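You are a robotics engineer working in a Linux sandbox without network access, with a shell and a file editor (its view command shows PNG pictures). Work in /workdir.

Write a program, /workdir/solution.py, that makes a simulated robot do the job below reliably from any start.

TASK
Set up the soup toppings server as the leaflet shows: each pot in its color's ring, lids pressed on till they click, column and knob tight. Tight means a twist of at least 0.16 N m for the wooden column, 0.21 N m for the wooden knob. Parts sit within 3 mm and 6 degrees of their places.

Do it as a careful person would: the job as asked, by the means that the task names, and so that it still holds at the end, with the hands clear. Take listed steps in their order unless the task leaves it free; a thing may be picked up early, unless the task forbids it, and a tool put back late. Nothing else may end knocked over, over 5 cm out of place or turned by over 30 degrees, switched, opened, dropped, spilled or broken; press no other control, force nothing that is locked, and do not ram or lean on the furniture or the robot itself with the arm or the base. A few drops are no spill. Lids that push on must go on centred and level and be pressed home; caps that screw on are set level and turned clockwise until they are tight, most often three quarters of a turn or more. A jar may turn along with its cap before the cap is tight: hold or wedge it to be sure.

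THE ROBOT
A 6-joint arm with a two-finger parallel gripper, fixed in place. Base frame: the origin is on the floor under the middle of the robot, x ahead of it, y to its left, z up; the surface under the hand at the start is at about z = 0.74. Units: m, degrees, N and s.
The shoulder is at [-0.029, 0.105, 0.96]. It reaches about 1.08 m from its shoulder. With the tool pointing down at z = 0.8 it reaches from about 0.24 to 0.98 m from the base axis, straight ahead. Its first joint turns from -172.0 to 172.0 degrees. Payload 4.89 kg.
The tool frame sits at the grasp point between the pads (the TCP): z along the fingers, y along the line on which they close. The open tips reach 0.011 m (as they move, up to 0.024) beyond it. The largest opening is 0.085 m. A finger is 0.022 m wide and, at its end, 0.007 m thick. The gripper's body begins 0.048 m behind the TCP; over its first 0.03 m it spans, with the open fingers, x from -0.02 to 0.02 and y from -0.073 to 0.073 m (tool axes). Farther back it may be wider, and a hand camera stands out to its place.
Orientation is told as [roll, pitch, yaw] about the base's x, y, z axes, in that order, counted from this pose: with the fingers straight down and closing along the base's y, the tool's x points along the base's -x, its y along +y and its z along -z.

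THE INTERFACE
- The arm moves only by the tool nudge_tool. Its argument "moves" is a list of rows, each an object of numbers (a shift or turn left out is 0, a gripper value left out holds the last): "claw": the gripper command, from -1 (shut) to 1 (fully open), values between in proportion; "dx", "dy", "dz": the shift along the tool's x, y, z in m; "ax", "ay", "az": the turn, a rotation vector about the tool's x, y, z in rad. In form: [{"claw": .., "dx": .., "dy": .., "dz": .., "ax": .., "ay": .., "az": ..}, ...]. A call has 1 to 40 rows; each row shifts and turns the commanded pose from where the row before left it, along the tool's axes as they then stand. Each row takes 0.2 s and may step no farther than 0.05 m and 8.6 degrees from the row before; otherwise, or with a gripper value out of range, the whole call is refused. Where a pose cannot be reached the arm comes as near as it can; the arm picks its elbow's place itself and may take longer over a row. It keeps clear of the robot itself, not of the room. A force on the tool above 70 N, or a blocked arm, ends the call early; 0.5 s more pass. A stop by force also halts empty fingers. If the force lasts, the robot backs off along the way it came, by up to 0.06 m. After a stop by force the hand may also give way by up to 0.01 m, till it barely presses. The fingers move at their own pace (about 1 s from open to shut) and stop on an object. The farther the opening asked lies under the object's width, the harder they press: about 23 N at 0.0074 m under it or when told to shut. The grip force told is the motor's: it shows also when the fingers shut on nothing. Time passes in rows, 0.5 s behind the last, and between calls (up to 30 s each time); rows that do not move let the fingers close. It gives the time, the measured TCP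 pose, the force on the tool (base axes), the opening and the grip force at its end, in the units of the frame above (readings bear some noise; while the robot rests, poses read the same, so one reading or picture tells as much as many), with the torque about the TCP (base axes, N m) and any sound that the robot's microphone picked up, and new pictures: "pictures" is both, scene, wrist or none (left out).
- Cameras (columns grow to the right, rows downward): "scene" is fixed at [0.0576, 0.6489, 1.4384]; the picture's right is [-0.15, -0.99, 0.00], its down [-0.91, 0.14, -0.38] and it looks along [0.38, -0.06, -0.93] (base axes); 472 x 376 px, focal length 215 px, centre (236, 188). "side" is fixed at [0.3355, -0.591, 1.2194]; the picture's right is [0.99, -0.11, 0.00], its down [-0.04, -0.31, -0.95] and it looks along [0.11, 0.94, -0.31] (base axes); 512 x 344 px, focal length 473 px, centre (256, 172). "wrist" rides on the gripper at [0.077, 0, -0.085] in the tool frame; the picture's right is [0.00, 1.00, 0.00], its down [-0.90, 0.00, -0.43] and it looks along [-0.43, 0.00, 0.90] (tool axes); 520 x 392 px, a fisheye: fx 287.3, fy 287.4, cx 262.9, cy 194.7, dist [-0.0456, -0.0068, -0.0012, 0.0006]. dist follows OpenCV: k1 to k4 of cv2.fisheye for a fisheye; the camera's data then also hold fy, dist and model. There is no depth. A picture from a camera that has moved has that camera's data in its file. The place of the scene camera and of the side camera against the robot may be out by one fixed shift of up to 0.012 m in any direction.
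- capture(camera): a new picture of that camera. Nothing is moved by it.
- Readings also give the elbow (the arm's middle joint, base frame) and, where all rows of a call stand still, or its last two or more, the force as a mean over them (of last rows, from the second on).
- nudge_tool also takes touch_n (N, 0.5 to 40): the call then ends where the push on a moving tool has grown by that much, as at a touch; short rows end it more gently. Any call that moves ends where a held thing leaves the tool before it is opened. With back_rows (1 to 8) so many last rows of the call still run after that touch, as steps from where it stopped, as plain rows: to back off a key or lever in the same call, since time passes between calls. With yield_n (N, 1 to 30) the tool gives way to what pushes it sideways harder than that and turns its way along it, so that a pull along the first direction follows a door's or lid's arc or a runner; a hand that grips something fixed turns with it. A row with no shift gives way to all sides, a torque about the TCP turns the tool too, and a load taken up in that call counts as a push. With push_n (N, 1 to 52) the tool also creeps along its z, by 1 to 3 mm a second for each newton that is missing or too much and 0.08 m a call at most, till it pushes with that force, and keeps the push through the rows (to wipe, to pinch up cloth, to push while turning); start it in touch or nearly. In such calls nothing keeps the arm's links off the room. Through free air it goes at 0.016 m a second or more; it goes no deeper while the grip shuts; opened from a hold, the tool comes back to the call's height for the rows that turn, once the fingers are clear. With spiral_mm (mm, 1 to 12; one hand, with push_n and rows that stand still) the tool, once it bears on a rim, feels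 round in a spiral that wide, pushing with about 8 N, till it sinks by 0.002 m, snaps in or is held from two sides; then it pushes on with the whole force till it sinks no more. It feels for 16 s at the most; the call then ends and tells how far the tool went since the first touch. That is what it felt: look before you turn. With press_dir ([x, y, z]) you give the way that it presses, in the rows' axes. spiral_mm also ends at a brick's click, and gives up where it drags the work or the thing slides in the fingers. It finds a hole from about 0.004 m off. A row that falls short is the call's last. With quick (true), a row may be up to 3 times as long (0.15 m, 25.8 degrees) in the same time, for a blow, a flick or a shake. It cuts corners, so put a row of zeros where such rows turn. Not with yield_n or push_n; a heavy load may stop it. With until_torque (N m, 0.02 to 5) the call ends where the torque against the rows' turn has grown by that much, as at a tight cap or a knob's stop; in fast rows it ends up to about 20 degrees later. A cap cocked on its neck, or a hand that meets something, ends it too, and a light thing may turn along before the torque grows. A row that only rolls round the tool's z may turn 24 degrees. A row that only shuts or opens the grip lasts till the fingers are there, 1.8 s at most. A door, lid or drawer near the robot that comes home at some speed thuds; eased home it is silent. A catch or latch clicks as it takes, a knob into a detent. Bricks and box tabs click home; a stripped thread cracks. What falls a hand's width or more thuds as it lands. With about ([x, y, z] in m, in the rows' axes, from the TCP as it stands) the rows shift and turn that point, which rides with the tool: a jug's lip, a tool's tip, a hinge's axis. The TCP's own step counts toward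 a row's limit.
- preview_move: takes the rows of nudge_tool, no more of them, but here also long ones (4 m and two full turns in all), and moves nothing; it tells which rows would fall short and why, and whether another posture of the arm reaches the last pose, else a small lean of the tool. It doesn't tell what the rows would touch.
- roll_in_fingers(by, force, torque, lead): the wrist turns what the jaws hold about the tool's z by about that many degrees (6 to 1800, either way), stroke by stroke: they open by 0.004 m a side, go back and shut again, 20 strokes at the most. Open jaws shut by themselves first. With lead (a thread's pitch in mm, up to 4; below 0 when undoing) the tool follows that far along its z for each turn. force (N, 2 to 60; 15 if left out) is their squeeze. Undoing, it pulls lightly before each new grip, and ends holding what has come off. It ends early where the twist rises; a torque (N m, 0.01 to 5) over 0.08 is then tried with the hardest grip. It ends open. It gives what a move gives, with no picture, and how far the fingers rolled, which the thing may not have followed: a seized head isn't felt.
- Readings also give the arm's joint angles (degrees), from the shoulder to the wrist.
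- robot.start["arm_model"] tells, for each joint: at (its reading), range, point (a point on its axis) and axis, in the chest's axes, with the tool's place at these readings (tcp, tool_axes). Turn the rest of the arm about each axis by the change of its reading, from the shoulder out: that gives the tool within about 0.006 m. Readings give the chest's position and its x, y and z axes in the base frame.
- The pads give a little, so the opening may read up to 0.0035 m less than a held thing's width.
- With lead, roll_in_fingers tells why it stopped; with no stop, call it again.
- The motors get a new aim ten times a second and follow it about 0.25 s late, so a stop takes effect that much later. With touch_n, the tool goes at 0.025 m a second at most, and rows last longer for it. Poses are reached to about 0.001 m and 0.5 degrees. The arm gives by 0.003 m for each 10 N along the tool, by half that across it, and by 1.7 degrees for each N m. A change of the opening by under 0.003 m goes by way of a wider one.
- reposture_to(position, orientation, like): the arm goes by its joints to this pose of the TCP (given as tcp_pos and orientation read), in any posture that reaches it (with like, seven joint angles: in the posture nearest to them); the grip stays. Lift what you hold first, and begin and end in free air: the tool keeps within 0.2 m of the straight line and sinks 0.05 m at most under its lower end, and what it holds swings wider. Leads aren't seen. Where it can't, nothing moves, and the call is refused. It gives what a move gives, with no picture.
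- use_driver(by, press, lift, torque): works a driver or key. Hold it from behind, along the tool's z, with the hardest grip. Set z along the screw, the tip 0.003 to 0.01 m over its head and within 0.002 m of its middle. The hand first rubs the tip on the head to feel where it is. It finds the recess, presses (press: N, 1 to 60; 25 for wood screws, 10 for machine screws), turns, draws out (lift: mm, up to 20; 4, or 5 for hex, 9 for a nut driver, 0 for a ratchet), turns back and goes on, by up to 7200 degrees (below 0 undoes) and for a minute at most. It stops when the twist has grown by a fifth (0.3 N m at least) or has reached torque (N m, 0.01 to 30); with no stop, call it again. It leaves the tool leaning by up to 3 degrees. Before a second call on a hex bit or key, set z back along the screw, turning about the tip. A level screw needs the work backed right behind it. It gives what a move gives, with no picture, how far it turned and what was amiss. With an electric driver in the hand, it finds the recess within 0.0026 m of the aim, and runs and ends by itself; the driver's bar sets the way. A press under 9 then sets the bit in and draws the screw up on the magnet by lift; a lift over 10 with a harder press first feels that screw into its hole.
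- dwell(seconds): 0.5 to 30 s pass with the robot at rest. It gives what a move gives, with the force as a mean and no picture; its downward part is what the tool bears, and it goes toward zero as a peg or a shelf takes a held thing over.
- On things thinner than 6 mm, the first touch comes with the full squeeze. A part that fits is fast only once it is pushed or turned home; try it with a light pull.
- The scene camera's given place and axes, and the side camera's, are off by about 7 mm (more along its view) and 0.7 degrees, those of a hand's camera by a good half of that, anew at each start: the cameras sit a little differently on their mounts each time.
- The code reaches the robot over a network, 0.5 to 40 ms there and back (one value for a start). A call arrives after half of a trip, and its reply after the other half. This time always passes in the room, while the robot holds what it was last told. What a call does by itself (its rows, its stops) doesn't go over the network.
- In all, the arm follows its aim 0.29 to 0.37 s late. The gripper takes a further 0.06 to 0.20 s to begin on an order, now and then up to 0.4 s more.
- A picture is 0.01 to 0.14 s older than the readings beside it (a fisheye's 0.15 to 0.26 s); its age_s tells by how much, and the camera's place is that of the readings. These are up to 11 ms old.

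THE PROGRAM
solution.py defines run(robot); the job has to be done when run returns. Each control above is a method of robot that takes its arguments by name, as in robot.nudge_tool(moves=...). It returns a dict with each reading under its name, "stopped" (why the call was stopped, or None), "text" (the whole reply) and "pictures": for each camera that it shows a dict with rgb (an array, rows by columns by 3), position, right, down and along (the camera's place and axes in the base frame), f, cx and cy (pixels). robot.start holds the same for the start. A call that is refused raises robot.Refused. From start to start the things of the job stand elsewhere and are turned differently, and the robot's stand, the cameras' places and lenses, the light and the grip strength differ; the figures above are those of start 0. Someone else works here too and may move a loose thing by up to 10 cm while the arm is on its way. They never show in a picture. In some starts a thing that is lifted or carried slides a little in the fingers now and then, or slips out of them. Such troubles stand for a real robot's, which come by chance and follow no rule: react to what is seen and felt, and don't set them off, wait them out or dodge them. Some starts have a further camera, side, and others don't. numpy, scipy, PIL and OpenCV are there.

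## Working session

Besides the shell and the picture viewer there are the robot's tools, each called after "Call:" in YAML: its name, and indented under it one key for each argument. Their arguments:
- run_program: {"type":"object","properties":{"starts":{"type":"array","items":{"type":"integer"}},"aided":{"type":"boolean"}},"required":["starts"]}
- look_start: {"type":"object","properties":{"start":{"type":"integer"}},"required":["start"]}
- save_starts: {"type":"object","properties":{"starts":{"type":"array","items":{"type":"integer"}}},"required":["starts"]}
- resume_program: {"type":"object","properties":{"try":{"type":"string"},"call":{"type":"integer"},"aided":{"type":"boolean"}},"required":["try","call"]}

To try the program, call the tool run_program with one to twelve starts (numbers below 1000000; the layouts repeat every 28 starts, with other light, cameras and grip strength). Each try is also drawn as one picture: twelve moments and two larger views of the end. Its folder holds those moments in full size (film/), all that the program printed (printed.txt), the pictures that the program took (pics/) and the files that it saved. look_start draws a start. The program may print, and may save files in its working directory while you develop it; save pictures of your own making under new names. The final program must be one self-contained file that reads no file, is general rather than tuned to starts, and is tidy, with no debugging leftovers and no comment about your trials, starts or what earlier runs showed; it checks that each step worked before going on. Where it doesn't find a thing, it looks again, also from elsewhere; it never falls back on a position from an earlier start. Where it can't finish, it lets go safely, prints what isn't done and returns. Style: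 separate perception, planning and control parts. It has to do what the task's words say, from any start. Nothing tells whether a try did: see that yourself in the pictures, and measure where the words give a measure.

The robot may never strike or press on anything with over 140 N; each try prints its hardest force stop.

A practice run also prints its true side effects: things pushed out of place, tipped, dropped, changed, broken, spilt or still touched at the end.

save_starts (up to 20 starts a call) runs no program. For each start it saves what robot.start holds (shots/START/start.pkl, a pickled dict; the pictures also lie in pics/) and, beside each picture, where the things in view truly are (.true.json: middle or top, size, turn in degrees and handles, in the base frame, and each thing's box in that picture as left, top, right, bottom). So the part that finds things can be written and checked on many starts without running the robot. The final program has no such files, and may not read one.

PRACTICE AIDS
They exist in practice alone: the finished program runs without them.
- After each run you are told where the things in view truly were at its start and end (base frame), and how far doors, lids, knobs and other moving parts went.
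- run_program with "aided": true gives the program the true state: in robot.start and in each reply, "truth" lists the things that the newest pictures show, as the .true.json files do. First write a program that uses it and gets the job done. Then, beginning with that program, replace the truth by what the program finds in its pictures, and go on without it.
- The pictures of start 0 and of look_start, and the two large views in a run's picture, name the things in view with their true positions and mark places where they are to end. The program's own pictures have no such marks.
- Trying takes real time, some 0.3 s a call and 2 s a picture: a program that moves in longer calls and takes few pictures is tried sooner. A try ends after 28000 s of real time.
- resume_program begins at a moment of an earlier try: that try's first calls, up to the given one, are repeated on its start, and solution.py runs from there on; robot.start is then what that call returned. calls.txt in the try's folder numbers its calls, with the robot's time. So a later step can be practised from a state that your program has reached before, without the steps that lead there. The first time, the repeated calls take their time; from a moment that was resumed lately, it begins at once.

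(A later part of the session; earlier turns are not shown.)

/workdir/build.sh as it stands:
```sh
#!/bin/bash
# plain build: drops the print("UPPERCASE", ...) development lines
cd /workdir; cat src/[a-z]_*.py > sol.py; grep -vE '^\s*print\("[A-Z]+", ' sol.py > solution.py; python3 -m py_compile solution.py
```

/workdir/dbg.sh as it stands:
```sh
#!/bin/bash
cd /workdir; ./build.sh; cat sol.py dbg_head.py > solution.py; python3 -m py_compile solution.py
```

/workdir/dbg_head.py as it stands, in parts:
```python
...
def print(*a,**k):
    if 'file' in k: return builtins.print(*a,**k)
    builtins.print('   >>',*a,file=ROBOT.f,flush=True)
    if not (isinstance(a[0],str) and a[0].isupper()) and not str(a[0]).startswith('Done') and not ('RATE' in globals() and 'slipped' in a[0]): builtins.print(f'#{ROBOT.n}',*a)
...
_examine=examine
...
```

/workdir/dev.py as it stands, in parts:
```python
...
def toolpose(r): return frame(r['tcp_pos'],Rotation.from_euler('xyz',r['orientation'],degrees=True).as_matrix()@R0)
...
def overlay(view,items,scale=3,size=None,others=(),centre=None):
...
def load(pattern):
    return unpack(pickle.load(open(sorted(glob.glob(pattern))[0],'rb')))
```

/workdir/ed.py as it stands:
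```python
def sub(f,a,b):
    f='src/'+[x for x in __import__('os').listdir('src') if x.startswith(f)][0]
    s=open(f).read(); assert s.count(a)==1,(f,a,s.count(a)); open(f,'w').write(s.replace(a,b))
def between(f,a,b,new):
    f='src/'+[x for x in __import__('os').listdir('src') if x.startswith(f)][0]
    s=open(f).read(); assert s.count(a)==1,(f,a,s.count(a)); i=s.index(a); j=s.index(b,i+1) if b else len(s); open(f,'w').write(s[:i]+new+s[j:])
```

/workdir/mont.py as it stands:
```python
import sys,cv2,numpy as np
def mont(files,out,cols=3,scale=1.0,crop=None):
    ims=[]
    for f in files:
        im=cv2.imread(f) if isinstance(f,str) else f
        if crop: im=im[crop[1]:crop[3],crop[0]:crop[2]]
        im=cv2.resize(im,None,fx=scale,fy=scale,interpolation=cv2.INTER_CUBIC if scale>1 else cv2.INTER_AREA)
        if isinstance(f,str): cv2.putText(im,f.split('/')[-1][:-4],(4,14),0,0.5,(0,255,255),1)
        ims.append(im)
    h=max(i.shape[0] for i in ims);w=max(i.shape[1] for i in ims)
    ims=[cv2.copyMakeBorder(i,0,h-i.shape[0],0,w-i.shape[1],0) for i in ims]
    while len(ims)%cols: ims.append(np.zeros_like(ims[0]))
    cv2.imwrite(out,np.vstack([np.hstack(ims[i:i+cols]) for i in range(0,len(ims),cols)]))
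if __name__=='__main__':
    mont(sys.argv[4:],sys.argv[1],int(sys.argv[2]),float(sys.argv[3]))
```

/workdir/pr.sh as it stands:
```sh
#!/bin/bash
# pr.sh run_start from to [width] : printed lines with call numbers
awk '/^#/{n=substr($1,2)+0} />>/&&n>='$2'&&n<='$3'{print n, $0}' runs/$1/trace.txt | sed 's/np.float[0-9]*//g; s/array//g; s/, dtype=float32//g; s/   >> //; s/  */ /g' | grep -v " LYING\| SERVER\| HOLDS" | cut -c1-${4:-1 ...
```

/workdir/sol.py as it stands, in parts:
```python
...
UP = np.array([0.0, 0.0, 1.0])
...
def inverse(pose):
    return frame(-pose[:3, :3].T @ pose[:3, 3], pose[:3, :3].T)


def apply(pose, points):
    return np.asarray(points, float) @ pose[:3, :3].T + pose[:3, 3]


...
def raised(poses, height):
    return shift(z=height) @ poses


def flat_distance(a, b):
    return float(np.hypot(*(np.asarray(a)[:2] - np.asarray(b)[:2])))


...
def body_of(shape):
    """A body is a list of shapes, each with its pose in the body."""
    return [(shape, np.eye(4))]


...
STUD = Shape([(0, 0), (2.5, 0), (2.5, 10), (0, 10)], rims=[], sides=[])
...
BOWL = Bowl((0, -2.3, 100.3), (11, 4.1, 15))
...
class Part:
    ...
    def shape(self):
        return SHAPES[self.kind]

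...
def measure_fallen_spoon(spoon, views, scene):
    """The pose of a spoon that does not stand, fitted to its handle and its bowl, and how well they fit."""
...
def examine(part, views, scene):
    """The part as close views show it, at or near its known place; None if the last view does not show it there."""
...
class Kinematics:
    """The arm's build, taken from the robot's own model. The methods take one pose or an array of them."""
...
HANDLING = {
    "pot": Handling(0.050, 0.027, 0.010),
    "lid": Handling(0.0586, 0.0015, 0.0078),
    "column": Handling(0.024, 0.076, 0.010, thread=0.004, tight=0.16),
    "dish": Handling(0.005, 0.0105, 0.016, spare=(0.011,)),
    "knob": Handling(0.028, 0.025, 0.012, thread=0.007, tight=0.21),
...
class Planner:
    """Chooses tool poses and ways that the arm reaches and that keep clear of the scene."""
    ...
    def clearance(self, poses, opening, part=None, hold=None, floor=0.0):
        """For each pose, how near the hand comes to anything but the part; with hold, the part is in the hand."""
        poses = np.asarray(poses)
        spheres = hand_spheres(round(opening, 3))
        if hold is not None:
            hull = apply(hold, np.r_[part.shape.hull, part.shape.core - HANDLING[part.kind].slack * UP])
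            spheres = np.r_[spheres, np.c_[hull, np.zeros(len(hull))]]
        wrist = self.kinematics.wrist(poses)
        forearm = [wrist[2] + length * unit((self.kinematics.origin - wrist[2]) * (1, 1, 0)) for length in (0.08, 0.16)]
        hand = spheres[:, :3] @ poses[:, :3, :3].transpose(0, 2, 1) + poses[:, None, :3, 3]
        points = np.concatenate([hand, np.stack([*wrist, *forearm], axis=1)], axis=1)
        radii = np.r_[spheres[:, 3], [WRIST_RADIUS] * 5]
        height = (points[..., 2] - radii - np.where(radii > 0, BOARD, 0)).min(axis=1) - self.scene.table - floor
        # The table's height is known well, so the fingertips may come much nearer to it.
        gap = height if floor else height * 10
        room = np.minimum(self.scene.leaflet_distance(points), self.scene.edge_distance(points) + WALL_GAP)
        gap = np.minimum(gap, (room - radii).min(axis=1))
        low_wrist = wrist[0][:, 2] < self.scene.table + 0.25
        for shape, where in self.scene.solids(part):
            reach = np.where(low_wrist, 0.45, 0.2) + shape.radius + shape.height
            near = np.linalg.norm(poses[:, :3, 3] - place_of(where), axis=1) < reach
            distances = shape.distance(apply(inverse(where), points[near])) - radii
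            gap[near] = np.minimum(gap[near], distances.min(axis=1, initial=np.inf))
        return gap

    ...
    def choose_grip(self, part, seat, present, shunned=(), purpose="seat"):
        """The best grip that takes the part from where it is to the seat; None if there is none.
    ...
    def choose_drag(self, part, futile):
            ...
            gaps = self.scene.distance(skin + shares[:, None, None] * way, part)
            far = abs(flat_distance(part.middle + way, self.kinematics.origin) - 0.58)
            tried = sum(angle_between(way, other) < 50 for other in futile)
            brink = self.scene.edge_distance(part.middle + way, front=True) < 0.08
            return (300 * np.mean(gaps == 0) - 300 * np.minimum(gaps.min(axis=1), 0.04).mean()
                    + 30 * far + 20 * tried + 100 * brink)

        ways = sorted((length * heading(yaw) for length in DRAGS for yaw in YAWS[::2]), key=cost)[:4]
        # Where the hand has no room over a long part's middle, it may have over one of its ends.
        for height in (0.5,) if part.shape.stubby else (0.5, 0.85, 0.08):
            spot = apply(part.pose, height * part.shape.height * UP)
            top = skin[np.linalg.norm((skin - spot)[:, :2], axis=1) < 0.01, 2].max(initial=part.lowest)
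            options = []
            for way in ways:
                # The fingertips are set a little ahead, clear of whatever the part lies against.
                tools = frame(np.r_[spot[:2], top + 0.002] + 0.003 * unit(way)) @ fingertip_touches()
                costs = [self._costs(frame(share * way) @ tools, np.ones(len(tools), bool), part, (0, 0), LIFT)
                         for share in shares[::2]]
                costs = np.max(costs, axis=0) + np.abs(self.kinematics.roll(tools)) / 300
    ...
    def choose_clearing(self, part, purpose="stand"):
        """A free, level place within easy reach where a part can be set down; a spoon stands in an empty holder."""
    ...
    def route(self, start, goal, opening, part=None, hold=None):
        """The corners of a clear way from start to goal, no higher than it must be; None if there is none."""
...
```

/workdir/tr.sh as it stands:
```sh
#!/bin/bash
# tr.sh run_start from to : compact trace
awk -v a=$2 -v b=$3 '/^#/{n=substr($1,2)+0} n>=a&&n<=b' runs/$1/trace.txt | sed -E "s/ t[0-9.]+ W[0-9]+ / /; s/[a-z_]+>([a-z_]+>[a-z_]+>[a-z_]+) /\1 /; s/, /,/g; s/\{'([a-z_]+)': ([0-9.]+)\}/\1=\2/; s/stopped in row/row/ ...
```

```bash
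cd /workdir; ./pr.sh 036_start10 473 1260 150 | grep -v "PERCH \|GRIP spoon \(lay\|stand\).*None" | head -120
```

```text
473 Dropped spoon 6/11 r=0.12
473 The spoon slipped out of the fingers; looking for it.
479 BOWL 0 0.25 [ 1.2 -2.4 0. ]
483 BOWL -40 0.2 [ 0.9 -2.4 0. ]
487 BOWL -16 0.25 [2.1 0.9 0. ]
499 WHERE spoon ['[0.298 0.493 0.749] t87 m0.43', '[0.322 0.513 0.746] t89 m0.37']
505 EXAMINE spoon [0.3404 0.5316 0.746 ] [-0.2 0.3 0.8] t90 m0.31
505 INBOWL 0.32
513 EXAMINE spoon [0.277 0.4764 0.7446] [-0. -0.9 -0.1] t88 m0.31
513 INBOWL 0.27
513 PERCHES spoon ['[0.298 0.493 0.749] t87 m0.42', '[0.322 0.512 0.746] t89 m0.36']
520 EXAMINE spoon [0.3405 0.5317 0.7459] [0. 0.5 0.6] P t91 m0.30
520 INBOWL 0.29
528 EXAMINE spoon [0.2772 0.4758 0.7457] [93.2 86.6 0.8] P t90 m0.29
528 INBOWL 0.34
541 WHERE spoon ['[0.299 0.492 0.752] t83 m0.44', '[0.322 0.512 0.745] t93 m0.39']
548 EXAMINE spoon [0.3401 0.532 0.7454] [-0.3 -0.4 0.7] t89 m0.31
548 INBOWL 0.31
555 EXAMINE spoon [0.2783 0.4749 0.7477] [82.2 77.4 -0.9] t89 m0.33
555 INBOWL 0.32
555 PERCHES spoon ['[0.299 0.492 0.752] t83 m0.44', '[0.322 0.512 0.745] t93 m0.39', '[0.336 0.528 0.746] t87 m0.38', '[0.274 0.474 0.741] t95 m0.26']
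561 EXAMINE spoon [0.3401 0.5321 0.7453] [-0.7 -1.1 1.1] P t89 m0.28
561 INBOWL 0.39
561 GRIP spoon seat None
561 GRIP spoon seat None
561 GRIP spoon lay cost 5.8 pitch 90 open 0.017 turn -40
567 EXAMINE spoon [0.3408 0.5323 0.7465] [-1.4 -1.2 -0.3] P t90 m0.30
567 INBOWL 0.32
567 The spoon is not where it was; looking for it.
579 WHERE spoon ['[0.298 0.493 0.75 ] t87 m0.42', '[0.575 0.718 0.747] t87 m0.37', '[0.333 0.524 0.751] t84 m0.35', '[0.53 0.795 0.749] t86 m0.31']
585 EXAMINE spoon [0.3401 0.5315 0.7464] [-0.3 -0. -0.3] t88 m0.29
585 INBOWL 0.43
585 GRIP spoon lay cost 5.6 pitch 90 open 0.017 turn -40
591 EXAMINE spoon [0.3408 0.5324 0.7462] [-0.8 -0.7 0.1] t90 m0.31
591 INBOWL 0.35
591 The spoon is not where it was; looking for it.
603 WHERE spoon ['[0.299 0.492 0.747] t91 m0.43', '[0.325 0.515 0.747] t88 m0.40', '[0.532 0.795 0.749] t85 m0.31']
609 EXAMINE spoon [0.3405 0.5319 0.7472] [ 0. 0.2 -0.7] t90 m0.31
609 INBOWL 0.3
616 EXAMINE spoon [0.2801 0.4785 0.7445] [94.4 88.1 1.9] t87 m0.34
616 INBOWL 0.38
616 GRIP spoon lay cost 5.3 pitch 90 open 0.017 turn -30
623 EXAMINE spoon [0.374 0.5634 0.7421] [0.4 3.1 4.2] t88 m0.36
623 INBOWL 0.37
623 The spoon is not where it was; looking for it.
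635 WHERE spoon ['[0.298 0.493 0.75 ] t87 m0.42']
641 EXAMINE spoon [0.3402 0.5313 0.7466] [-0.7 -0.4 -0.3] t88 m0.29
641 INBOWL 0.42
641 GRIP spoon lay cost 6.0 pitch 90 open 0.017 turn -40
647 EXAMINE spoon [0.341 0.5322 0.7468] [-1.5 -1.2 -0.5] t90 m0.29
647 INBOWL 0.31
647 The spoon is not where it was; looking for it.
659 WHERE spoon ['[0.298 0.493 0.75 ] t87 m0.43', '[0.324 0.514 0.747] t88 m0.39', '[0.532 0.795 0.75 ] t85 m0.31']
665 EXAMINE spoon [0.3402 0.5314 0.7465] [ 0.1 0.5 -0.1] t90 m0.32
665 INBOWL 0.32
672 EXAMINE spoon [0.2792 0.4778 0.7445] [95.9 89.6 2. ] t88 m0.35
672 INBOWL 0.37
672 PERCHES spoon ['[0.298 0.493 0.749] t87 m0.42', '[0.32 0.512 0.749] t85 m0.38']
678 EXAMINE spoon [0.3405 0.5316 0.7466] [-0.5 -0.3 -0.7] P t88 m0.31
678 INBOWL 0.43
678 GRIP spoon lay cost 5.8 pitch 90 open 0.017 turn -130
684 EXAMINE spoon [0.341 0.5323 0.7456] [-1.5 -1.4 0.5] P t89 m0.28
684 INBOWL 0.32
684 The spoon is not where it was; looking for it.
696 WHERE spoon ['[0.298 0.492 0.746] t90 m0.44', '[0.531 0.794 0.75 ] t85 m0.31']
702 EXAMINE spoon [0.3402 0.5317 0.7466] [-0.3 -0.5 -0.6] t87 m0.31
702 INBOWL 0.43
702 GRIP spoon lay cost 5.8 pitch 90 open 0.017 turn -130
709 EXAMINE spoon [0.341 0.5325 0.7461] [-1.7 -1.4 0.1] t90 m0.30
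709 INBOWL 0.3
709 The spoon is not where it was; looking for it.
721 WHERE spoon ['[0.298 0.492 0.747] t90 m0.42', '[0.578 0.719 0.745] t90 m0.37', '[0.531 0.796 0.749] t86 m0.31', '[0.553 0.763 0.798] t0 m0.28']
727 EXAMINE spoon [0.3403 0.5319 0.7472] [-1. -1.2 -0.9] t90 m0.31
727 INBOWL 0.31
735 EXAMINE spoon [0.5354 0.7571 0.7445] [ 78.2 -72. 2. ] t91 m0.30
735 INBOWL 0.24
735 PERCHES spoon ['[0.298 0.492 0.747] t90 m0.43', '[0.32 0.513 0.749] t86 m0.40']
742 EXAMINE spoon [0.3402 0.5319 0.7472] [-0.8 -1.2 -0.9] P t88 m0.30
742 INBOWL 0.42
742 Moved spoon False
754 WHERE spoon ['[0.298 0.493 0.749] t87 m0.42', '[0.576 0.717 0.746] t89 m0.37', '[0.532 0.794 0.75 ] t85 m0.30']
760 EXAMINE spoon [0.3405 0.5317 0.7464] [-0.2 -0. -0.3] t88 m0.30
760 INBOWL 0.42
760 GRIP spoon seat None
760 GRIP spoon seat None
760 GRIP spoon lay cost 6.0 pitch 90 open 0.017 turn -40
766 EXAMINE spoon [0.341 0.5325 0.7464] [-1.2 -1. -0.3] t90 m0.30
766 INBOWL 0.3
766 The spoon is not where it was; looking for it.
778 WHERE spoon ['[0.298 0.492 0.746] t91 m0.43', '[0.532 0.795 0.749] t86 m0.31', '[0.553 0.762 0.798] t0 m0.29']
784 EXAMINE spoon [0.34 0.5316 0.747 ] [ 0.2 -0.2 -0.8] t88 m0.28
784 INBOWL 0.4
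784 GRIP spoon lay cost 5.6 pitch 90 open 0.017 turn -130
791 EXAMINE spoon [0.3408 0.5323 0.7465] [-1.4 -1.4 -0.5] t89 m0.30
791 INBOWL 0.31
791 The spoon is not where it was; looking for it.
803 WHERE spoon ['[0.298 0.492 0.748] t88 m0.41', '[0.531 0.796 0.748] t87 m0.31']
809 EXAMINE spoon [0.34 0.5313 0.7463] [-0.3 -0.2 0. ] t90 m0.29
809 INBOWL 0.32
816 EXAMINE spoon [0.4999 0.844 0.7445] NONE
816 PERCHES spoon ['[0.299 0.492 0.746] t91 m0.42', '[0.321 0.512 0.745] t88 m0.39']
823 EXAMINE spoon [0.3405 0.5319 0.7468] [-0.2 -0.3 -0.7] P t87 m0.29
823 INBOWL 0.41
823 GRIP spoon lay cost 5.8 pitch 90 open 0.017 turn -30
829 EXAMINE spoon [0.3424 0.5302 0.7525] [-2.7 1. -6.2] P t90 m0.29
829 INBOWL 0.35
829 The spoon is not where it was; looking for it.
841 WHERE spoon ['[0.576 0.717 0.746] t89 m0.37', '[0.531 0.795 0.75 ] t85 m0.30']
849 EXAMINE spoon [0.5349 0.7573 0.7445] NONE
855 EXAMINE spoon [0.5021 0.8445 0.7445] NONE
855 PERCHES spoon ['[0.299 0.492 0.746] t91 m0.42', '[0.321 0.512 0.745] t88 m0.39', '[0.349 0.542 0.747] t90 m0.32', '[0.273 0.474 0.743] t95 m0.25']
862 EXAMINE spoon [0.3406 0.532 0.7469] [ 0.1 0.1 -0.7] P t90 m0.33
862 INBOWL 0.32
870 EXAMINE spoon [0.2767 0.4754 0.7427] [83.4 76.6 3.1] P t89 m0.34
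870 INBOWL 0.32
877 EXAMINE spoon [0.3102 0.4999 0.747 ] [-9.7 -7.4 1.4] P t92 m0.35
877 INBOWL 0.33
890 WHERE spoon ['[0.3 0.493 0.753] t82 m0.43', '[0.335 0.528 0.748] t103 m0.36']
897 EXAMINE spoon [0.3407 0.5327 0.7448] [-1.2 -1.7 1.1] t87 m0.31
897 INBOWL 0.43
```

```bash
cd /workdir; ./pr.sh 036_start10 897 1260 150 | grep -v "PERCH \|GRIP spoon \(lay\|stand\).*None" | tail -75; python3 - <<'E'
from dev import *
ims=[]
for f in ('036_start10/d0585','036_start10/d0591'):
    part,views,scene=load(f'runs/{f}_examine.pkl')
    scene.parts=[p for p in scene.parts if flat_distance(p.middle,part.middle)>0.005]+[part]
    s=examine(part,views,scene); pose,m=measure_fallen_spoon(s,views,scene); print(m,s.match)
    ims.append(np.hstack([overlay(v,[(body_of(part.shape)+body_of(BOWL),pose)] if not ims else [],2,480,centre=s.middle) if not ims else overlay(v,[(body_of(STUD),scene.server)],2,480,centre=s.middle) for v in views[:3]]))
cv2.imwrite('v/v1.png',np.vstack(ims[:2]))
views,scene,idx,centre,tr=load('runs/036_start10/d0579_where_spoon.pkl'); print([(k,t) for k,t in tr.items() if 'spoon' in k])
E
```

```text
973 EXAMINE spoon [0.3098 0.4995 0.7468] NONE
986 WHERE spoon ['[0.3 0.493 0.752] t83 m0.43', '[0.335 0.528 0.748] t103 m0.36']
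993 EXAMINE spoon [0.3405 0.5326 0.7451] [-1.6 -2.1 1.2] t90 m0.28
993 INBOWL 0.3
1000 EXAMINE spoon [0.2958 0.4886 0.7613] [ 70.9 70.6 -13. ] t93 m0.26
1000 INBOWL 0.45
1000 GRIP spoon lay cost 5.8 pitch 90 open 0.017 turn -30
1008 EXAMINE spoon [0.3703 0.5604 0.7445] [-54.4 -52.8 2.1] t90 m0.38
1008 INBOWL 0.33
1008 The spoon is not where it was; looking for it.
1020 WHERE spoon ['[0.299 0.493 0.749] t88 m0.43', '[0.322 0.513 0.746] t88 m0.39']
1027 EXAMINE spoon [0.3409 0.5319 0.747 ] [-0.2 0.2 -0.6] t88 m0.29
1027 INBOWL 0.46
1027 Moved spoon False
1046 WHERE spoon ['[0.297 0.494 0.745] t91 m0.51', '[0.555 0.732 0.745] t96 m0.37']
1052 EXAMINE spoon [0.3448 0.5254 0.7453] [ 0.4 -0.7 0.4] t91 m0.34
1052 INBOWL 0.57
1052 GRIP spoon seat cost 13.5 pitch 40 open 0.017 turn -0
1058 EXAMINE spoon [0.3446 0.5257 0.7445] [ 0.4 -1.5 1.3] t91 m0.39
1058 INBOWL 0.57
1058 GRIP spoon seat cost 13.5 pitch 40 open 0.017 turn -0
1072 FOOT 2.2 1.78 [-0.6 0.9 0.4]
1072 SPOONHOLD 0.009 [0. 0. 0.]
1082 BOWL -2 0.48 [-0.9 0.6 0. ]
1082 GRIP spoon seat cost 0.5 pitch 0 open 0.032 turn 0
1086 EXAMINE spoon [0.3857 0.7675 0.7492] [-0.1 1.7 -1.1] t0 m0.49
1086 INBOWL 0.65
1086 GRIP spoon seat cost 0.9 pitch 0 open 0.032 turn 0
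1093 Dropped spoon 31/42 r=0.06
1093 The spoon slipped out of the fingers; looking for it.
1107 WHERE spoon []
1107 PERCHES spoon ['[0.314 0.365 0.766] t90 m0.50', '[0.524 0.561 0.798] t36 m0.38', '[0.338 0.381 0.768] t78 m0.33']
1115 EXAMINE spoon [0.3618 0.3966 0.7665] NONE
1122 EXAMINE spoon [0.5513 0.5817 0.7512] NONE
1130 EXAMINE spoon [0.2916 0.3502 0.7556] [ 0.5 -0. 1.8] P t80 m0.29
1130 INBOWL 0.39
1130 GRIP spoon seat None
1130 GRIP spoon seat None
1130 GRIP spoon lay cost 1.8 pitch 90 open 0.017 turn 140
1138 EXAMINE spoon [0.294 0.3505 0.752 ] [ 2. -0.4 0.2] P t75 m0.29
1138 INBOWL 0.27
1138 The spoon is not where it was; looking for it.
1150 WHERE spoon []
1150 PERCHES spoon ['[0.313 0.365 0.765] t90 m0.47', '[0.339 0.382 0.767] t77 m0.30']
1158 EXAMINE spoon [0.3611 0.3967 0.7653] [ 0.4 -0.3 1. ] P t90 m0.53
1158 INBOWL 0.66
1158 Moved spoon False
1170 WHERE spoon []
1170 PERCHES spoon ['[0.314 0.365 0.765] t89 m0.50', '[0.341 0.381 0.771] t72 m0.30', '[0.29 0.357 0.764] t93 m0.24']
1178 EXAMINE spoon [0.3614 0.3967 0.7642] [0.4 0.2 1.4] P t90 m0.55
1178 INBOWL 0.7
1178 GRIP spoon seat None
1178 GRIP spoon seat None
1178 Moved spoon False
1197 WHERE spoon ['[0.295 0.356 0.758] t106 m0.42']
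1204 EXAMINE spoon [0.3389 0.3894 0.7741] [-0.2 -0.2 0.3] t107 m0.46
1204 INBOWL 0.65
1204 GRIP spoon seat None
1204 GRIP spoon seat None
1204 GRIP spoon lay cost 1.2 pitch 90 open 0.017 turn 150
1211 EXAMINE spoon [0.3387 0.3895 0.7742] [-0.1 -0.1 -0.2] t108 m0.50
1211 INBOWL 0.68
1211 GRIP spoon lay cost 1.2 pitch 90 open 0.017 turn 150
1217 Gave up: no clear way for the hand
1221 GRIP spoon seat cost 0.6 pitch 0 open 0.032 turn 0
1225 EXAMINE spoon [0.3255 0.8275 0.7493] [ 0.1 1.7 -1.2] t0 m0.51
1225 INBOWL 0.68
1225 GRIP spoon seat cost 0.9 pitch 0 open 0.032 turn 0
1232 Dropped spoon 30/36 r=0.13
1232 The spoon slipped out of the fingers; looking for it.
1246 WHERE spoon []
1246 PERCHES spoon ['[0.501 0.484 0.776] t54 m0.40', '[0.501 0.509 0.758] t119 m0.33', '[0.651 0.669 0.778] t155 m0.25']
1255 EXAMINE spoon [0.5017 0.5303 0.7418] [-0.1 -0.6 1.9] P t54 m0.52
1255 INBOWL 0.48
1255 GRIP spoon seat cost 19.8 pitch 32 open 0.017 turn -0
0.43191106099939675 0.28671306546265657
0.34684871051804844 0.30514148631111715
[('topping spoon', {'name': 'topping spoon', 'centre': [0.299, 0.493, 0.749], 'size': [0.023, 0.009, 0.115], 'yaw': -67.0, 'tilt': 86, 'foot_top_z': [0.732, 0.765]})]
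```

View /workdir/v/v1.png

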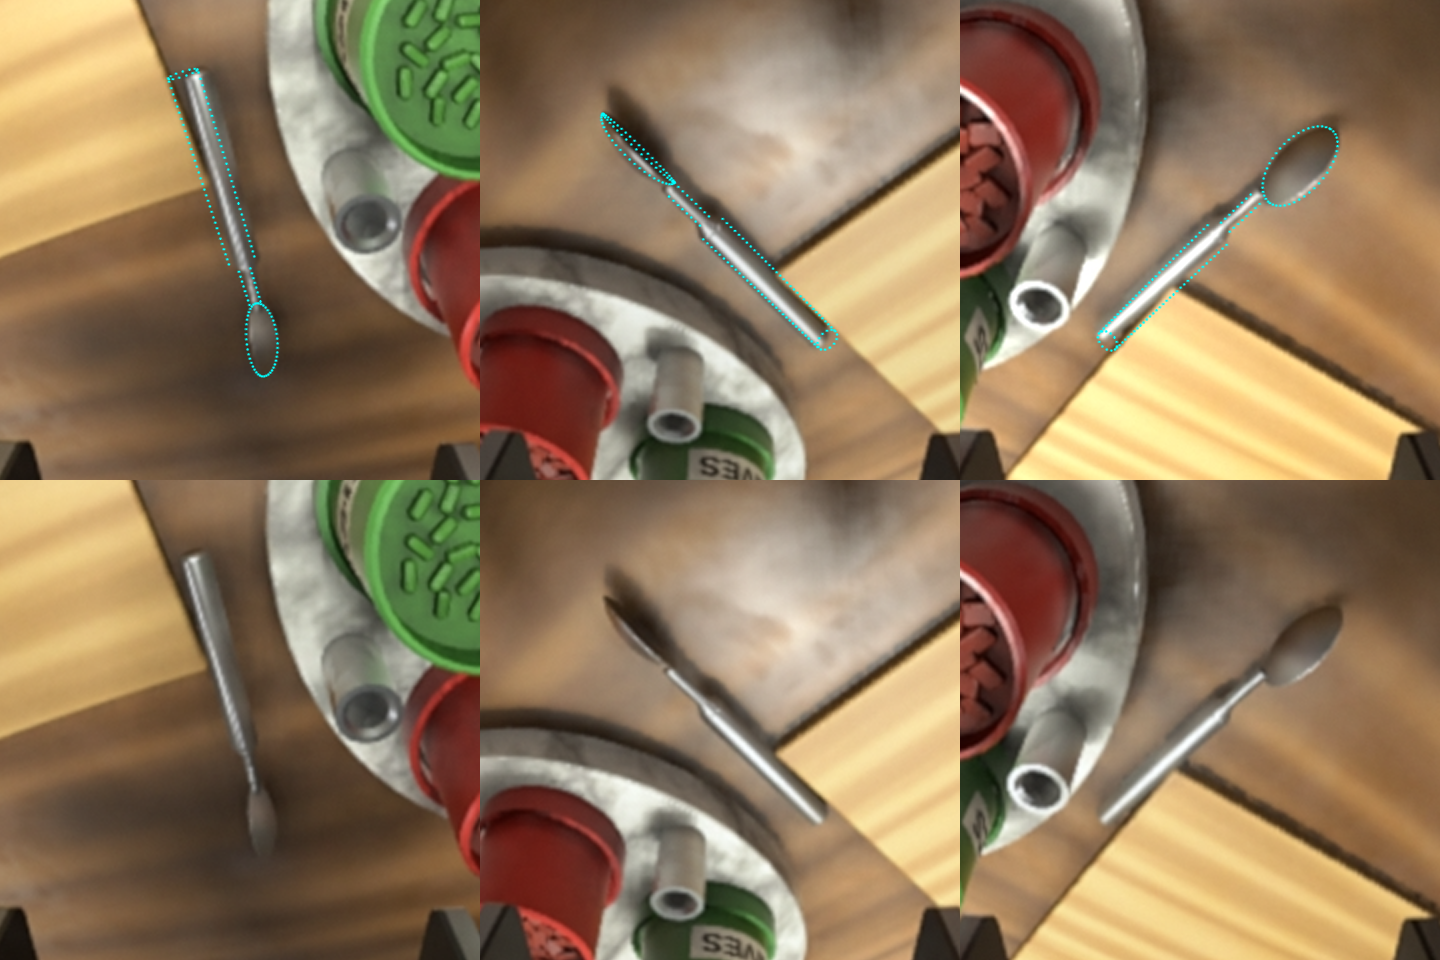

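```bash
cd /workdir; ./tr.sh 036_start10 1204 1220 260; cat src/g_kinematics.py src/i_control.py
```

```text
#1204 look_round>look_from>view [0.2956,0.3495,0.8563] [0.2,-15.0,77.7] F[0.04,-0.22,-0.01] T[0.01,0.01,0.04] w0.0856 PIC 
 >> EXAMINE spoon [0.3389 0.3894 0.7741] [-0.2 -0.2 0.3] t107 m0.46
 >> INBOWL 0.65
 >> GRIP spoon seat None
 >> GRIP spoon seat None
 >> GRIP spoon stand None
 >> GRIP spoon stand None
 >> GRIP spoon lay cost 1.2 pitch 90 open 0.017 turn 150
#1205 look_from>travel [0.3,0.3567,0.8553] [-0.1,-14.9,-172.8] F[-0.6,1.4,-0.1] T[-0.02,-0.01,-0.02] w0.0856 
#1206 look_round>look_from>view [0.3,0.3567,0.8553] [-0.1,-14.9,-172.9] F[-0.03,-0.26,0.12] T[0.0,-0.03,-0.02] w0.0856 PIC 
#1207 look_from>travel [0.2892,0.3564,0.8567] [-0.2,-14.6,-2.4] F[-0.3,0.6,-0.1] T[0.05,-0.01,-0.04] w0.0856 
#1208 look_from>travel [0.2891,0.3562,0.8546] [0.0,-15.1,-2.4] F[-0.7,0.3,-0.3] T[-0.01,0.03,0.01] w0.0856 
#1209 look_round>look_from>view [0.2891,0.3563,0.8547] [0.0,-15.1,-2.4] F[-0.17,0.1,0.05] T[-0.02,0.07,0.02] w0.0856 PIC 
#1210 look_from>travel [0.2938,0.35,0.8539] [-0.2,-15.0,77.4] F[0.0,-0.1,-0.5] T[-0.02,0.02,0.0] w0.0856 
#1211 look_round>look_from>view [0.2937,0.35,0.8538] [-0.2,-14.9,77.3] F[-0.19,-0.14,0.19] T[-0.03,0.01,0.02] w0.0856 PIC 
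 >> EXAMINE spoon [0.3387 0.3895 0.7742] [-0.1 -0.1 -0.2] t108 m0.50
 >> INBOWL 0.68
 >> GRIP spoon lay cost 1.2 pitch 90 open 0.017 turn 150
#1212 grasp>travel [0.2738,0.3409,0.8435] [0.2,-18.0,37.4] F[-0.7,-0.1,-0.1] T[0.01,-0.03,0.01] w0.0168 
#1213 take>grasp touch_n=3 [0.2903,0.3509,0.7806] [-0.3,-17.7,37.6] F[-0.5,-0.2,-0.6] T[0.0,0.01,-0.02] w0.0168 
#1214 grasp>settle touch_n=4 [0.2898,0.3523,0.7759] [0.1,-17.8,37.1] F[-0.4,0.5,0.3] T[0.01,0.04,0.0] w0.0168 
#1215 take>grasp>slide touch_n=2 [0.2908,0.3525,0.7724] [0.1,-17.8,37.1] F[-0.4,0.7,0.7] T[-0.02,0.01,-0.02] w0.0168 
#1216 take>grasp>set_opening [0.2908,0.3524,0.7724] [0.1,-17.8,37.0] F[-0.14,-0.02,-0.02] T[-0.02,0.01,0.01] w0.0089 
#1217 move_to_clearing>take [0.2898,0.3516,0.8472] [0.1,-17.8,37.1] F[-0.2,0.2,0.1] T[-0.02,0.04,0.03] w0.0089 
 >> Gave up: no clear way for the hand
#1218 stand_clear>sink>slide touch_n=3.0 [0.2905,0.352,0.7724] [0.1,-17.8,37.0] F[-0.3,-0.8,1.4] T[0.04,0.01,-0.01] w0.0089 row 40: touch 
#1219 stand_clear>let_go>set_opening [0.2905,0.3526,0.7725] [0.1,-17.8,37.1] F[-0.05,-0.3,0.17] T[0.01,0.0,0.01] w0.016 
#1220 let_go>withdraw [0.273,0.3376,0.8406] [0.1,-17.8,37.1] F[0.4,-0.2,-0.1] T[0.02,0.04,0.03] w0.016 


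# ======================================================================================
# Planning: reach
# ======================================================================================

POINTING_DOWN = frame(axes=np.diag([-1.0, 1.0, -1.0]))

# Angles of the first joint, and how far the upper arm can lean back there before it meets the robot's body.
BACKWARD_LEAN = (15, 33, 45, 73, 97, 108, 130), (28, 20, 16.5, 15, 6, -2, -20)


def tool_pose(position, yaw, pitch=0.0, roll=0.0):
    """A tool pose that points down, then leans about its own y (pitch) and x (roll).

    With pitch 0 the hand camera stands behind the TCP and looks along the yaw.
    """
    return frame(position) @ turn("z", yaw) @ POINTING_DOWN @ turn("y", pitch) @ turn("x", roll)


class Kinematics:
    """The arm's build, taken from the robot's own model. The methods take one pose or an array of them."""

    def __init__(self, start):
        model = start["arm_model"]
        chest = frame(start["chest position"], np.array(start["chest axes"]).T)
        points, axes = apply(chest, model["point"]), np.array(model["axis"]) @ chest[:3, :3].T
        across = axes[1]
        self.origin = np.r_[points[0, :2], points[1, 2]]
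        self.upper, self.fore = (np.linalg.norm(np.cross(points[b] - points[a], across)) for a, b in ((1, 3), (3, 4)))
        self.offset = (points[5] - self.origin) @ across
        self.side = (points[5] - points[4]) @ across
        self.link = abs((points[6] - points[5]) @ axes[5])
        self.hand = (apply(chest, model["tcp"]) - points[5]) @ axes[6]
        self.roll_limit = min(np.abs(model["range"][6])) - 8

    def wrist(self, poses):
        """The wrist's three joints, from the hand back to the forearm."""
        z = poses[..., :3, 2]
        centre = poses[..., :3, 3] - self.hand * z
        x, y, _ = np.moveaxis(centre - self.origin, -1, 0)
        pan = np.arctan2(y, x) - np.arcsin(self.offset / np.maximum(np.hypot(x, y), abs(self.offset)))
        across = np.stack([-np.sin(pan), np.cos(pan), 0 * pan], axis=-1)
        middle = centre - self.link * unit(np.cross(z, across))
        return centre, middle, middle - self.side * across

    def roll(self, poses):
        """The last joint's angle."""
        centre, middle, _ = self.wrist(poses)
        x, y = (np.sum(poses[..., :3, i] * (centre - middle), axis=-1) for i in (0, 1))
        return np.degrees(np.arctan2(y, -x))

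    def spare(self, poses):
        """How far the arm is from being stretched out, from being folded, and from meeting the robot's body."""
        x, y, z = np.moveaxis(self.wrist(poses)[2] - self.origin, -1, 0)
        aside = self.offset - self.side
        out = np.sqrt(np.maximum(x * x + y * y - aside ** 2, 1e-6))
        span, pan = np.hypot(out, z), np.degrees(np.arctan2(y, x) - np.arctan2(aside, out))
        bend = np.arccos(np.clip((self.upper ** 2 + span ** 2 - self.fore ** 2) / (2 * self.upper * span), -1, 1))
        room = np.radians(np.interp(pan, *BACKWARD_LEAN)) + np.arctan2(out, z) - bend
        return np.min([self.upper + self.fore - span, span - 0.2, room * self.upper], axis=0)

    def reaches(self, poses, spare=0.012):
        return (self.spare(poses) >= spare) & (np.abs(self.roll(poses)) <= self.roll_limit)

    def drawn_in(self, pose, by=0.0):
        """The pose drawn toward the robot by so much, and then in or out till it is within reach; the roll stays."""
        inward = unit((self.origin - place_of(pose)) * (1, 1, 0))
        poses = (moved(pose, (by + extra / 100) * inward) for extra in sorted(range(-20, 30), key=abs))
        near = next((p for p in poses if self.spare(p) >= 0.012), pose)
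        return near @ turn("z", wrap(self.roll(pose) - self.roll(near)))

    def line(self, a, b, step, twist):
        """The poses from a to b in even steps, with the wrist rolling the way that its joint allows."""
        span, rolls = place_of(b) - place_of(a), (self.roll(a), self.roll(b))
        lean = Rotation.from_matrix(swing(a[:3, 2], b[:3, 2])).as_rotvec()
        count = int(np.ceil(max(np.linalg.norm(span) / step, 1)))
        count = max(count, int(np.hypot(rolls[1] - rolls[0], np.degrees(np.linalg.norm(lean))) / twist))
        while True:
            shares = np.linspace(0, 1, count + 1)[:, None]
            poses = np.tile(a, (count + 1, 1, 1))
            poses[:, :3, 3] += shares * span
            poses[:, :3, :3] = Rotation.from_rotvec(shares * lean).as_matrix() @ a[:3, :3]
            missing = np.radians(np.linspace(*rolls, count + 1) - self.roll(poses))
            poses[:, :3, :3] = poses[:, :3, :3] @ Rotation.from_rotvec(missing[:, None] * UP).as_matrix()
            turns = Rotation.from_matrix(poses[:, :3, :3])
            if np.degrees((turns[:-1].inv() * turns[1:]).magnitude().max()) <= twist:
                return poses
            count += 1


# ======================================================================================
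# Control
# ======================================================================================

OUT_OF_REACH = "out of reach"


class Trouble(Exception):
    """A step did not work."""


class NoWay(Trouble):
    """The hand cannot get to where it is to go."""


class Dropped(Trouble):
    """The held part has left the fingers."""


class Arm:
    """Moves the tool, and keeps the newest readings."""

    MAX_ROWS = 40

    def __init__(self, robot):
        self.robot = robot
        self.kinematics = Kinematics(robot.start)
        self.reading = robot.start
        self.mount = np.eye(4)
        self.sounds = ""
        self.carrying = False

    @property
    def pose(self):
        axes = Rotation.from_euler("xyz", self.reading["orientation"], degrees=True).as_matrix()
        return frame(self.reading["tcp_pos"], axes) @ POINTING_DOWN

    @property
    def opening(self):
        return self.reading["gripper_width"]

    @property
    def snapped(self):
        """Whether a lid has clicked since the sounds were last cleared."""
        return "snap" in self.sounds

    @property
    def stopped(self):
        """Why the last call ended early, or None."""
        return self.reading["stopped"] or (OUT_OF_REACH if OUT_OF_REACH in self.reading["text"] else None)

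    def call(self, name, **arguments):
        """Runs one control; returns why it ended early, or None."""
        self.reading = getattr(self.robot, name)(**arguments)
        self.sounds += str(self.reading.get("heard") or "")
        if self.carrying and "left the tool" in (self.stopped or ""):
            raise Dropped("the part slipped out of the fingers")
        return self.stopped

    def run_rows(self, rows, **options):
        for first in range(0, len(rows), self.MAX_ROWS):
            if self.call("nudge_tool", moves=rows[first:first + self.MAX_ROWS], **options):
                break
        return self.stopped

    def move(self, *targets, step=0.045, twist=8.0, opening=None, rest=1, **options):
        """Goes from the measured pose through the targets, pausing at each."""
        rows = []
        for start, target in zip((self.pose, *targets), targets):
            poses = self.kinematics.line(start, target, step, twist)
            for change in np.linalg.inv(poses[:-1]) @ poses[1:]:
                values = np.r_[place_of(change), Rotation.from_matrix(change[:3, :3]).as_rotvec()]
                rows.append(dict(zip(("dx", "dy", "dz", "ax", "ay", "az"), map(float, values))))
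            rows += [{} for _ in range(rest)]
        if opening is not None:
            rows[0]["claw"] = self.claw(opening)
        return self.run_rows(rows, **options)

    def slide(self, offset, step=0.002, **options):
        """Shifts the tool along the base's axes, on top of whatever it presses with."""
        count = int(np.ceil(np.linalg.norm(offset) / step + 1e-9))
        row = dict(zip(("dx", "dy", "dz"), map(float, self.pose[:3, :3].T @ offset / count)))
        return self.run_rows([dict(row) for _ in range(count)], **options)

    def settle(self, target, point=(0, 0, 0), within=0.0004, **options):
        """Goes to the target, and corrects till a point of the tool stands over its place."""
        stopped = self.move(target, step=0.01, **options)
        for _ in range(6):
            error = apply(target, point) - apply(self.pose, point)
            if stopped or (np.hypot(*error[:2]) < within and abs(error[2]) < 0.001):
                break
            stopped = self.slide(0.6 * error, **options)
        return stopped

    def roll(self, angle, pace=23.0, **options):
        """Rolls the tool about its z, by up to pace degrees a row; a positive angle screws in."""
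        count = int(np.ceil(abs(angle) / pace + 1e-9))
        return self.run_rows([{"az": float(np.radians(angle / count))} for _ in range(count)], **options)

    @staticmethod
    def claw(opening):
        return float(np.clip(2 * opening / FULL_OPENING - 1, -1, 1))

    def set_opening(self, opening):
        self.run_rows([{"claw": self.claw(opening)}])
        return self.opening

    def force(self):
        """The mean force on the tool at rest."""
        self.call("dwell", seconds=0.8)
        return np.array(self.reading.get("mean force", self.reading["force"]), float)

    def twist(self, count):
        """The mean of so many readings of the torque against screwing in, the newest reading first."""
        values = [self.reading["ft_torque"][2]]
        while len(values) < count:
            self.call("dwell", seconds=0.5)
            values.append(self.reading["ft_torque"][2])
        return float(np.mean(values))

    def view(self):
        """The hand camera's picture, once the arm has come to rest."""
        self.run_rows([{}], pictures="wrist")
        return View(self.reading["pictures"]["wrist"], self.pose, self.opening, self.mount)
```

```bash
cd /workdir; for d in runs/0{1[3-9],2[0-6],34}_*; do if ! grep -q "Dropped " $d/printed.txt 2>/dev/null; then cat $d/printed.txt $d/trace.txt 2>/dev/null | grep -o "The [a-z ]* slipped" | sort -u | awk '{print $(NF-1)}'; echo RUN; fi; done | sort | uniq -c; ./pr.sh 036_start22 238 300 | grep -v "PERCH " | head -20
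```

```text
     76 RUN
      2 column
      1 dish
      1 knob
      4 lid
     13 pot
      1 spoon
238 Dropped dish 8/12 r=0.08
238 The dish slipped out of the fingers; looking for it.
241 SEATED dish [-0.5 2. 0.5] 0.07
243 SEATED dish [ 1.5 -1.9 -2.8] 0.1
245 SEATED dish [ 2.4 -2.1 -1.6] 0.08
257 WHERE dish ['[0.457 0.373 0.755] t180 m0.73']
261 EXAMINE dish [0.4572 0.3729 0.7658] [ 0. 0.2 -0. ] t180 m0.55
261 GRIP dish seat None
261 GRIP dish seat None
261 GRIP dish stand None
261 GRIP dish stand None
261 GRIP dish lay None
261 GRIP dish lay None
261 GRIP dish lay by its ends None
261 GRIP dish lay by its ends None
273 WHERE dish ['[0.457 0.373 0.756] t180 m0.64']
277 EXAMINE dish [0.4572 0.3731 0.7665] [-0.1 -0. 0.1] t180 m0.55
277 GRIP dish seat None
277 GRIP dish seat None
277 GRIP dish stand None
```

```bash
cd /workdir; python3 - <<'E'
from dev import *
import pickle
start=pickle.load(open('shots/10/start.pkl','rb'))
part,views,scene=load('runs/036_start10/d1211_examine.pkl')
scene.parts=[p for p in scene.parts if flat_distance(p.middle,part.middle)>0.005]+[part]
pl=Planner(Kinematics(start),scene)
cl=pl.choose_clearing(part,'lay')
now=toolpose(dict(tcp_pos=[0.2898,0.3516,0.8472],orientation=[0.1,-17.8,37.1]))
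g=pl.choose_grip(part,cl,now,(),'lay'); hold=inverse(g.tool)
goal=raised(cl@g.turn,HANDLING['spoon'].hover)@inverse(hold)
print(pl.route(now,goal,0.009,part,hold) is None,[round(pl.clearance([raised(now,h)],0.009,part,hold)[0],4) for h in np.arange(0,.1,.01)])
E
python3 - <<'E'
exec(open('ed.py').read())
sub('h_','''            hull = apply(hold, np.r_[part.shape.hull, part.shape.core - HANDLING[part.kind].slack * UP])
''','''            slack = HANDLING[part.kind].slack * (poses @ hold)[:, 2, 2].max(initial=0)
            hull = apply(hold, np.r_[part.shape.hull, part.shape.core - slack * UP])
''')
sub('h_','''        # Where the hand has no room over a long part's middle, it may have over one of its ends.
        for height in (0.5,) if part.shape.stubby else (0.5, 0.85, 0.08):
''','''        # The fingertips hold best on a spoon's bowl, and else on the middle; a long part has more places to offer.
        heights = (0.87, 0.5, 0.08) if part.kind == "spoon" else (0.5, 0.85, 0.08)
        for height in heights[:1] if part.shape.stubby else heights:
''')
E
./build.sh; python3 - <<'E'
from dev import *
import pickle
start=pickle.load(open('shots/10/start.pkl','rb'))
part,views,scene=load('runs/036_start10/d1211_examine.pkl')
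scene.parts=[p for p in scene.parts if flat_distance(p.middle,part.middle)>0.005]+[part]
pl=Planner(Kinematics(start),scene)
cl=pl.choose_clearing(part,'lay')
now=toolpose(dict(tcp_pos=[0.2898,0.3516,0.8472],orientation=[0.1,-17.8,37.1]))
g=pl.choose_grip(part,cl,now,(),'lay'); hold=inverse(g.tool)
goal=raised(cl@g.turn,HANDLING['spoon'].hover)@inverse(hold)
print(pl.route(now,goal,0.009,part,hold) is None)
E
./dbg.sh
```

```text
True [np.float64(0.016), np.float64(0.01), np.float64(0.0041), np.float64(0.0), np.float64(0.0035), np.float64(0.0135), np.float64(0.0235), np.float64(0.0335), np.float64(0.0391), np.float64(0.0453)]
False
```

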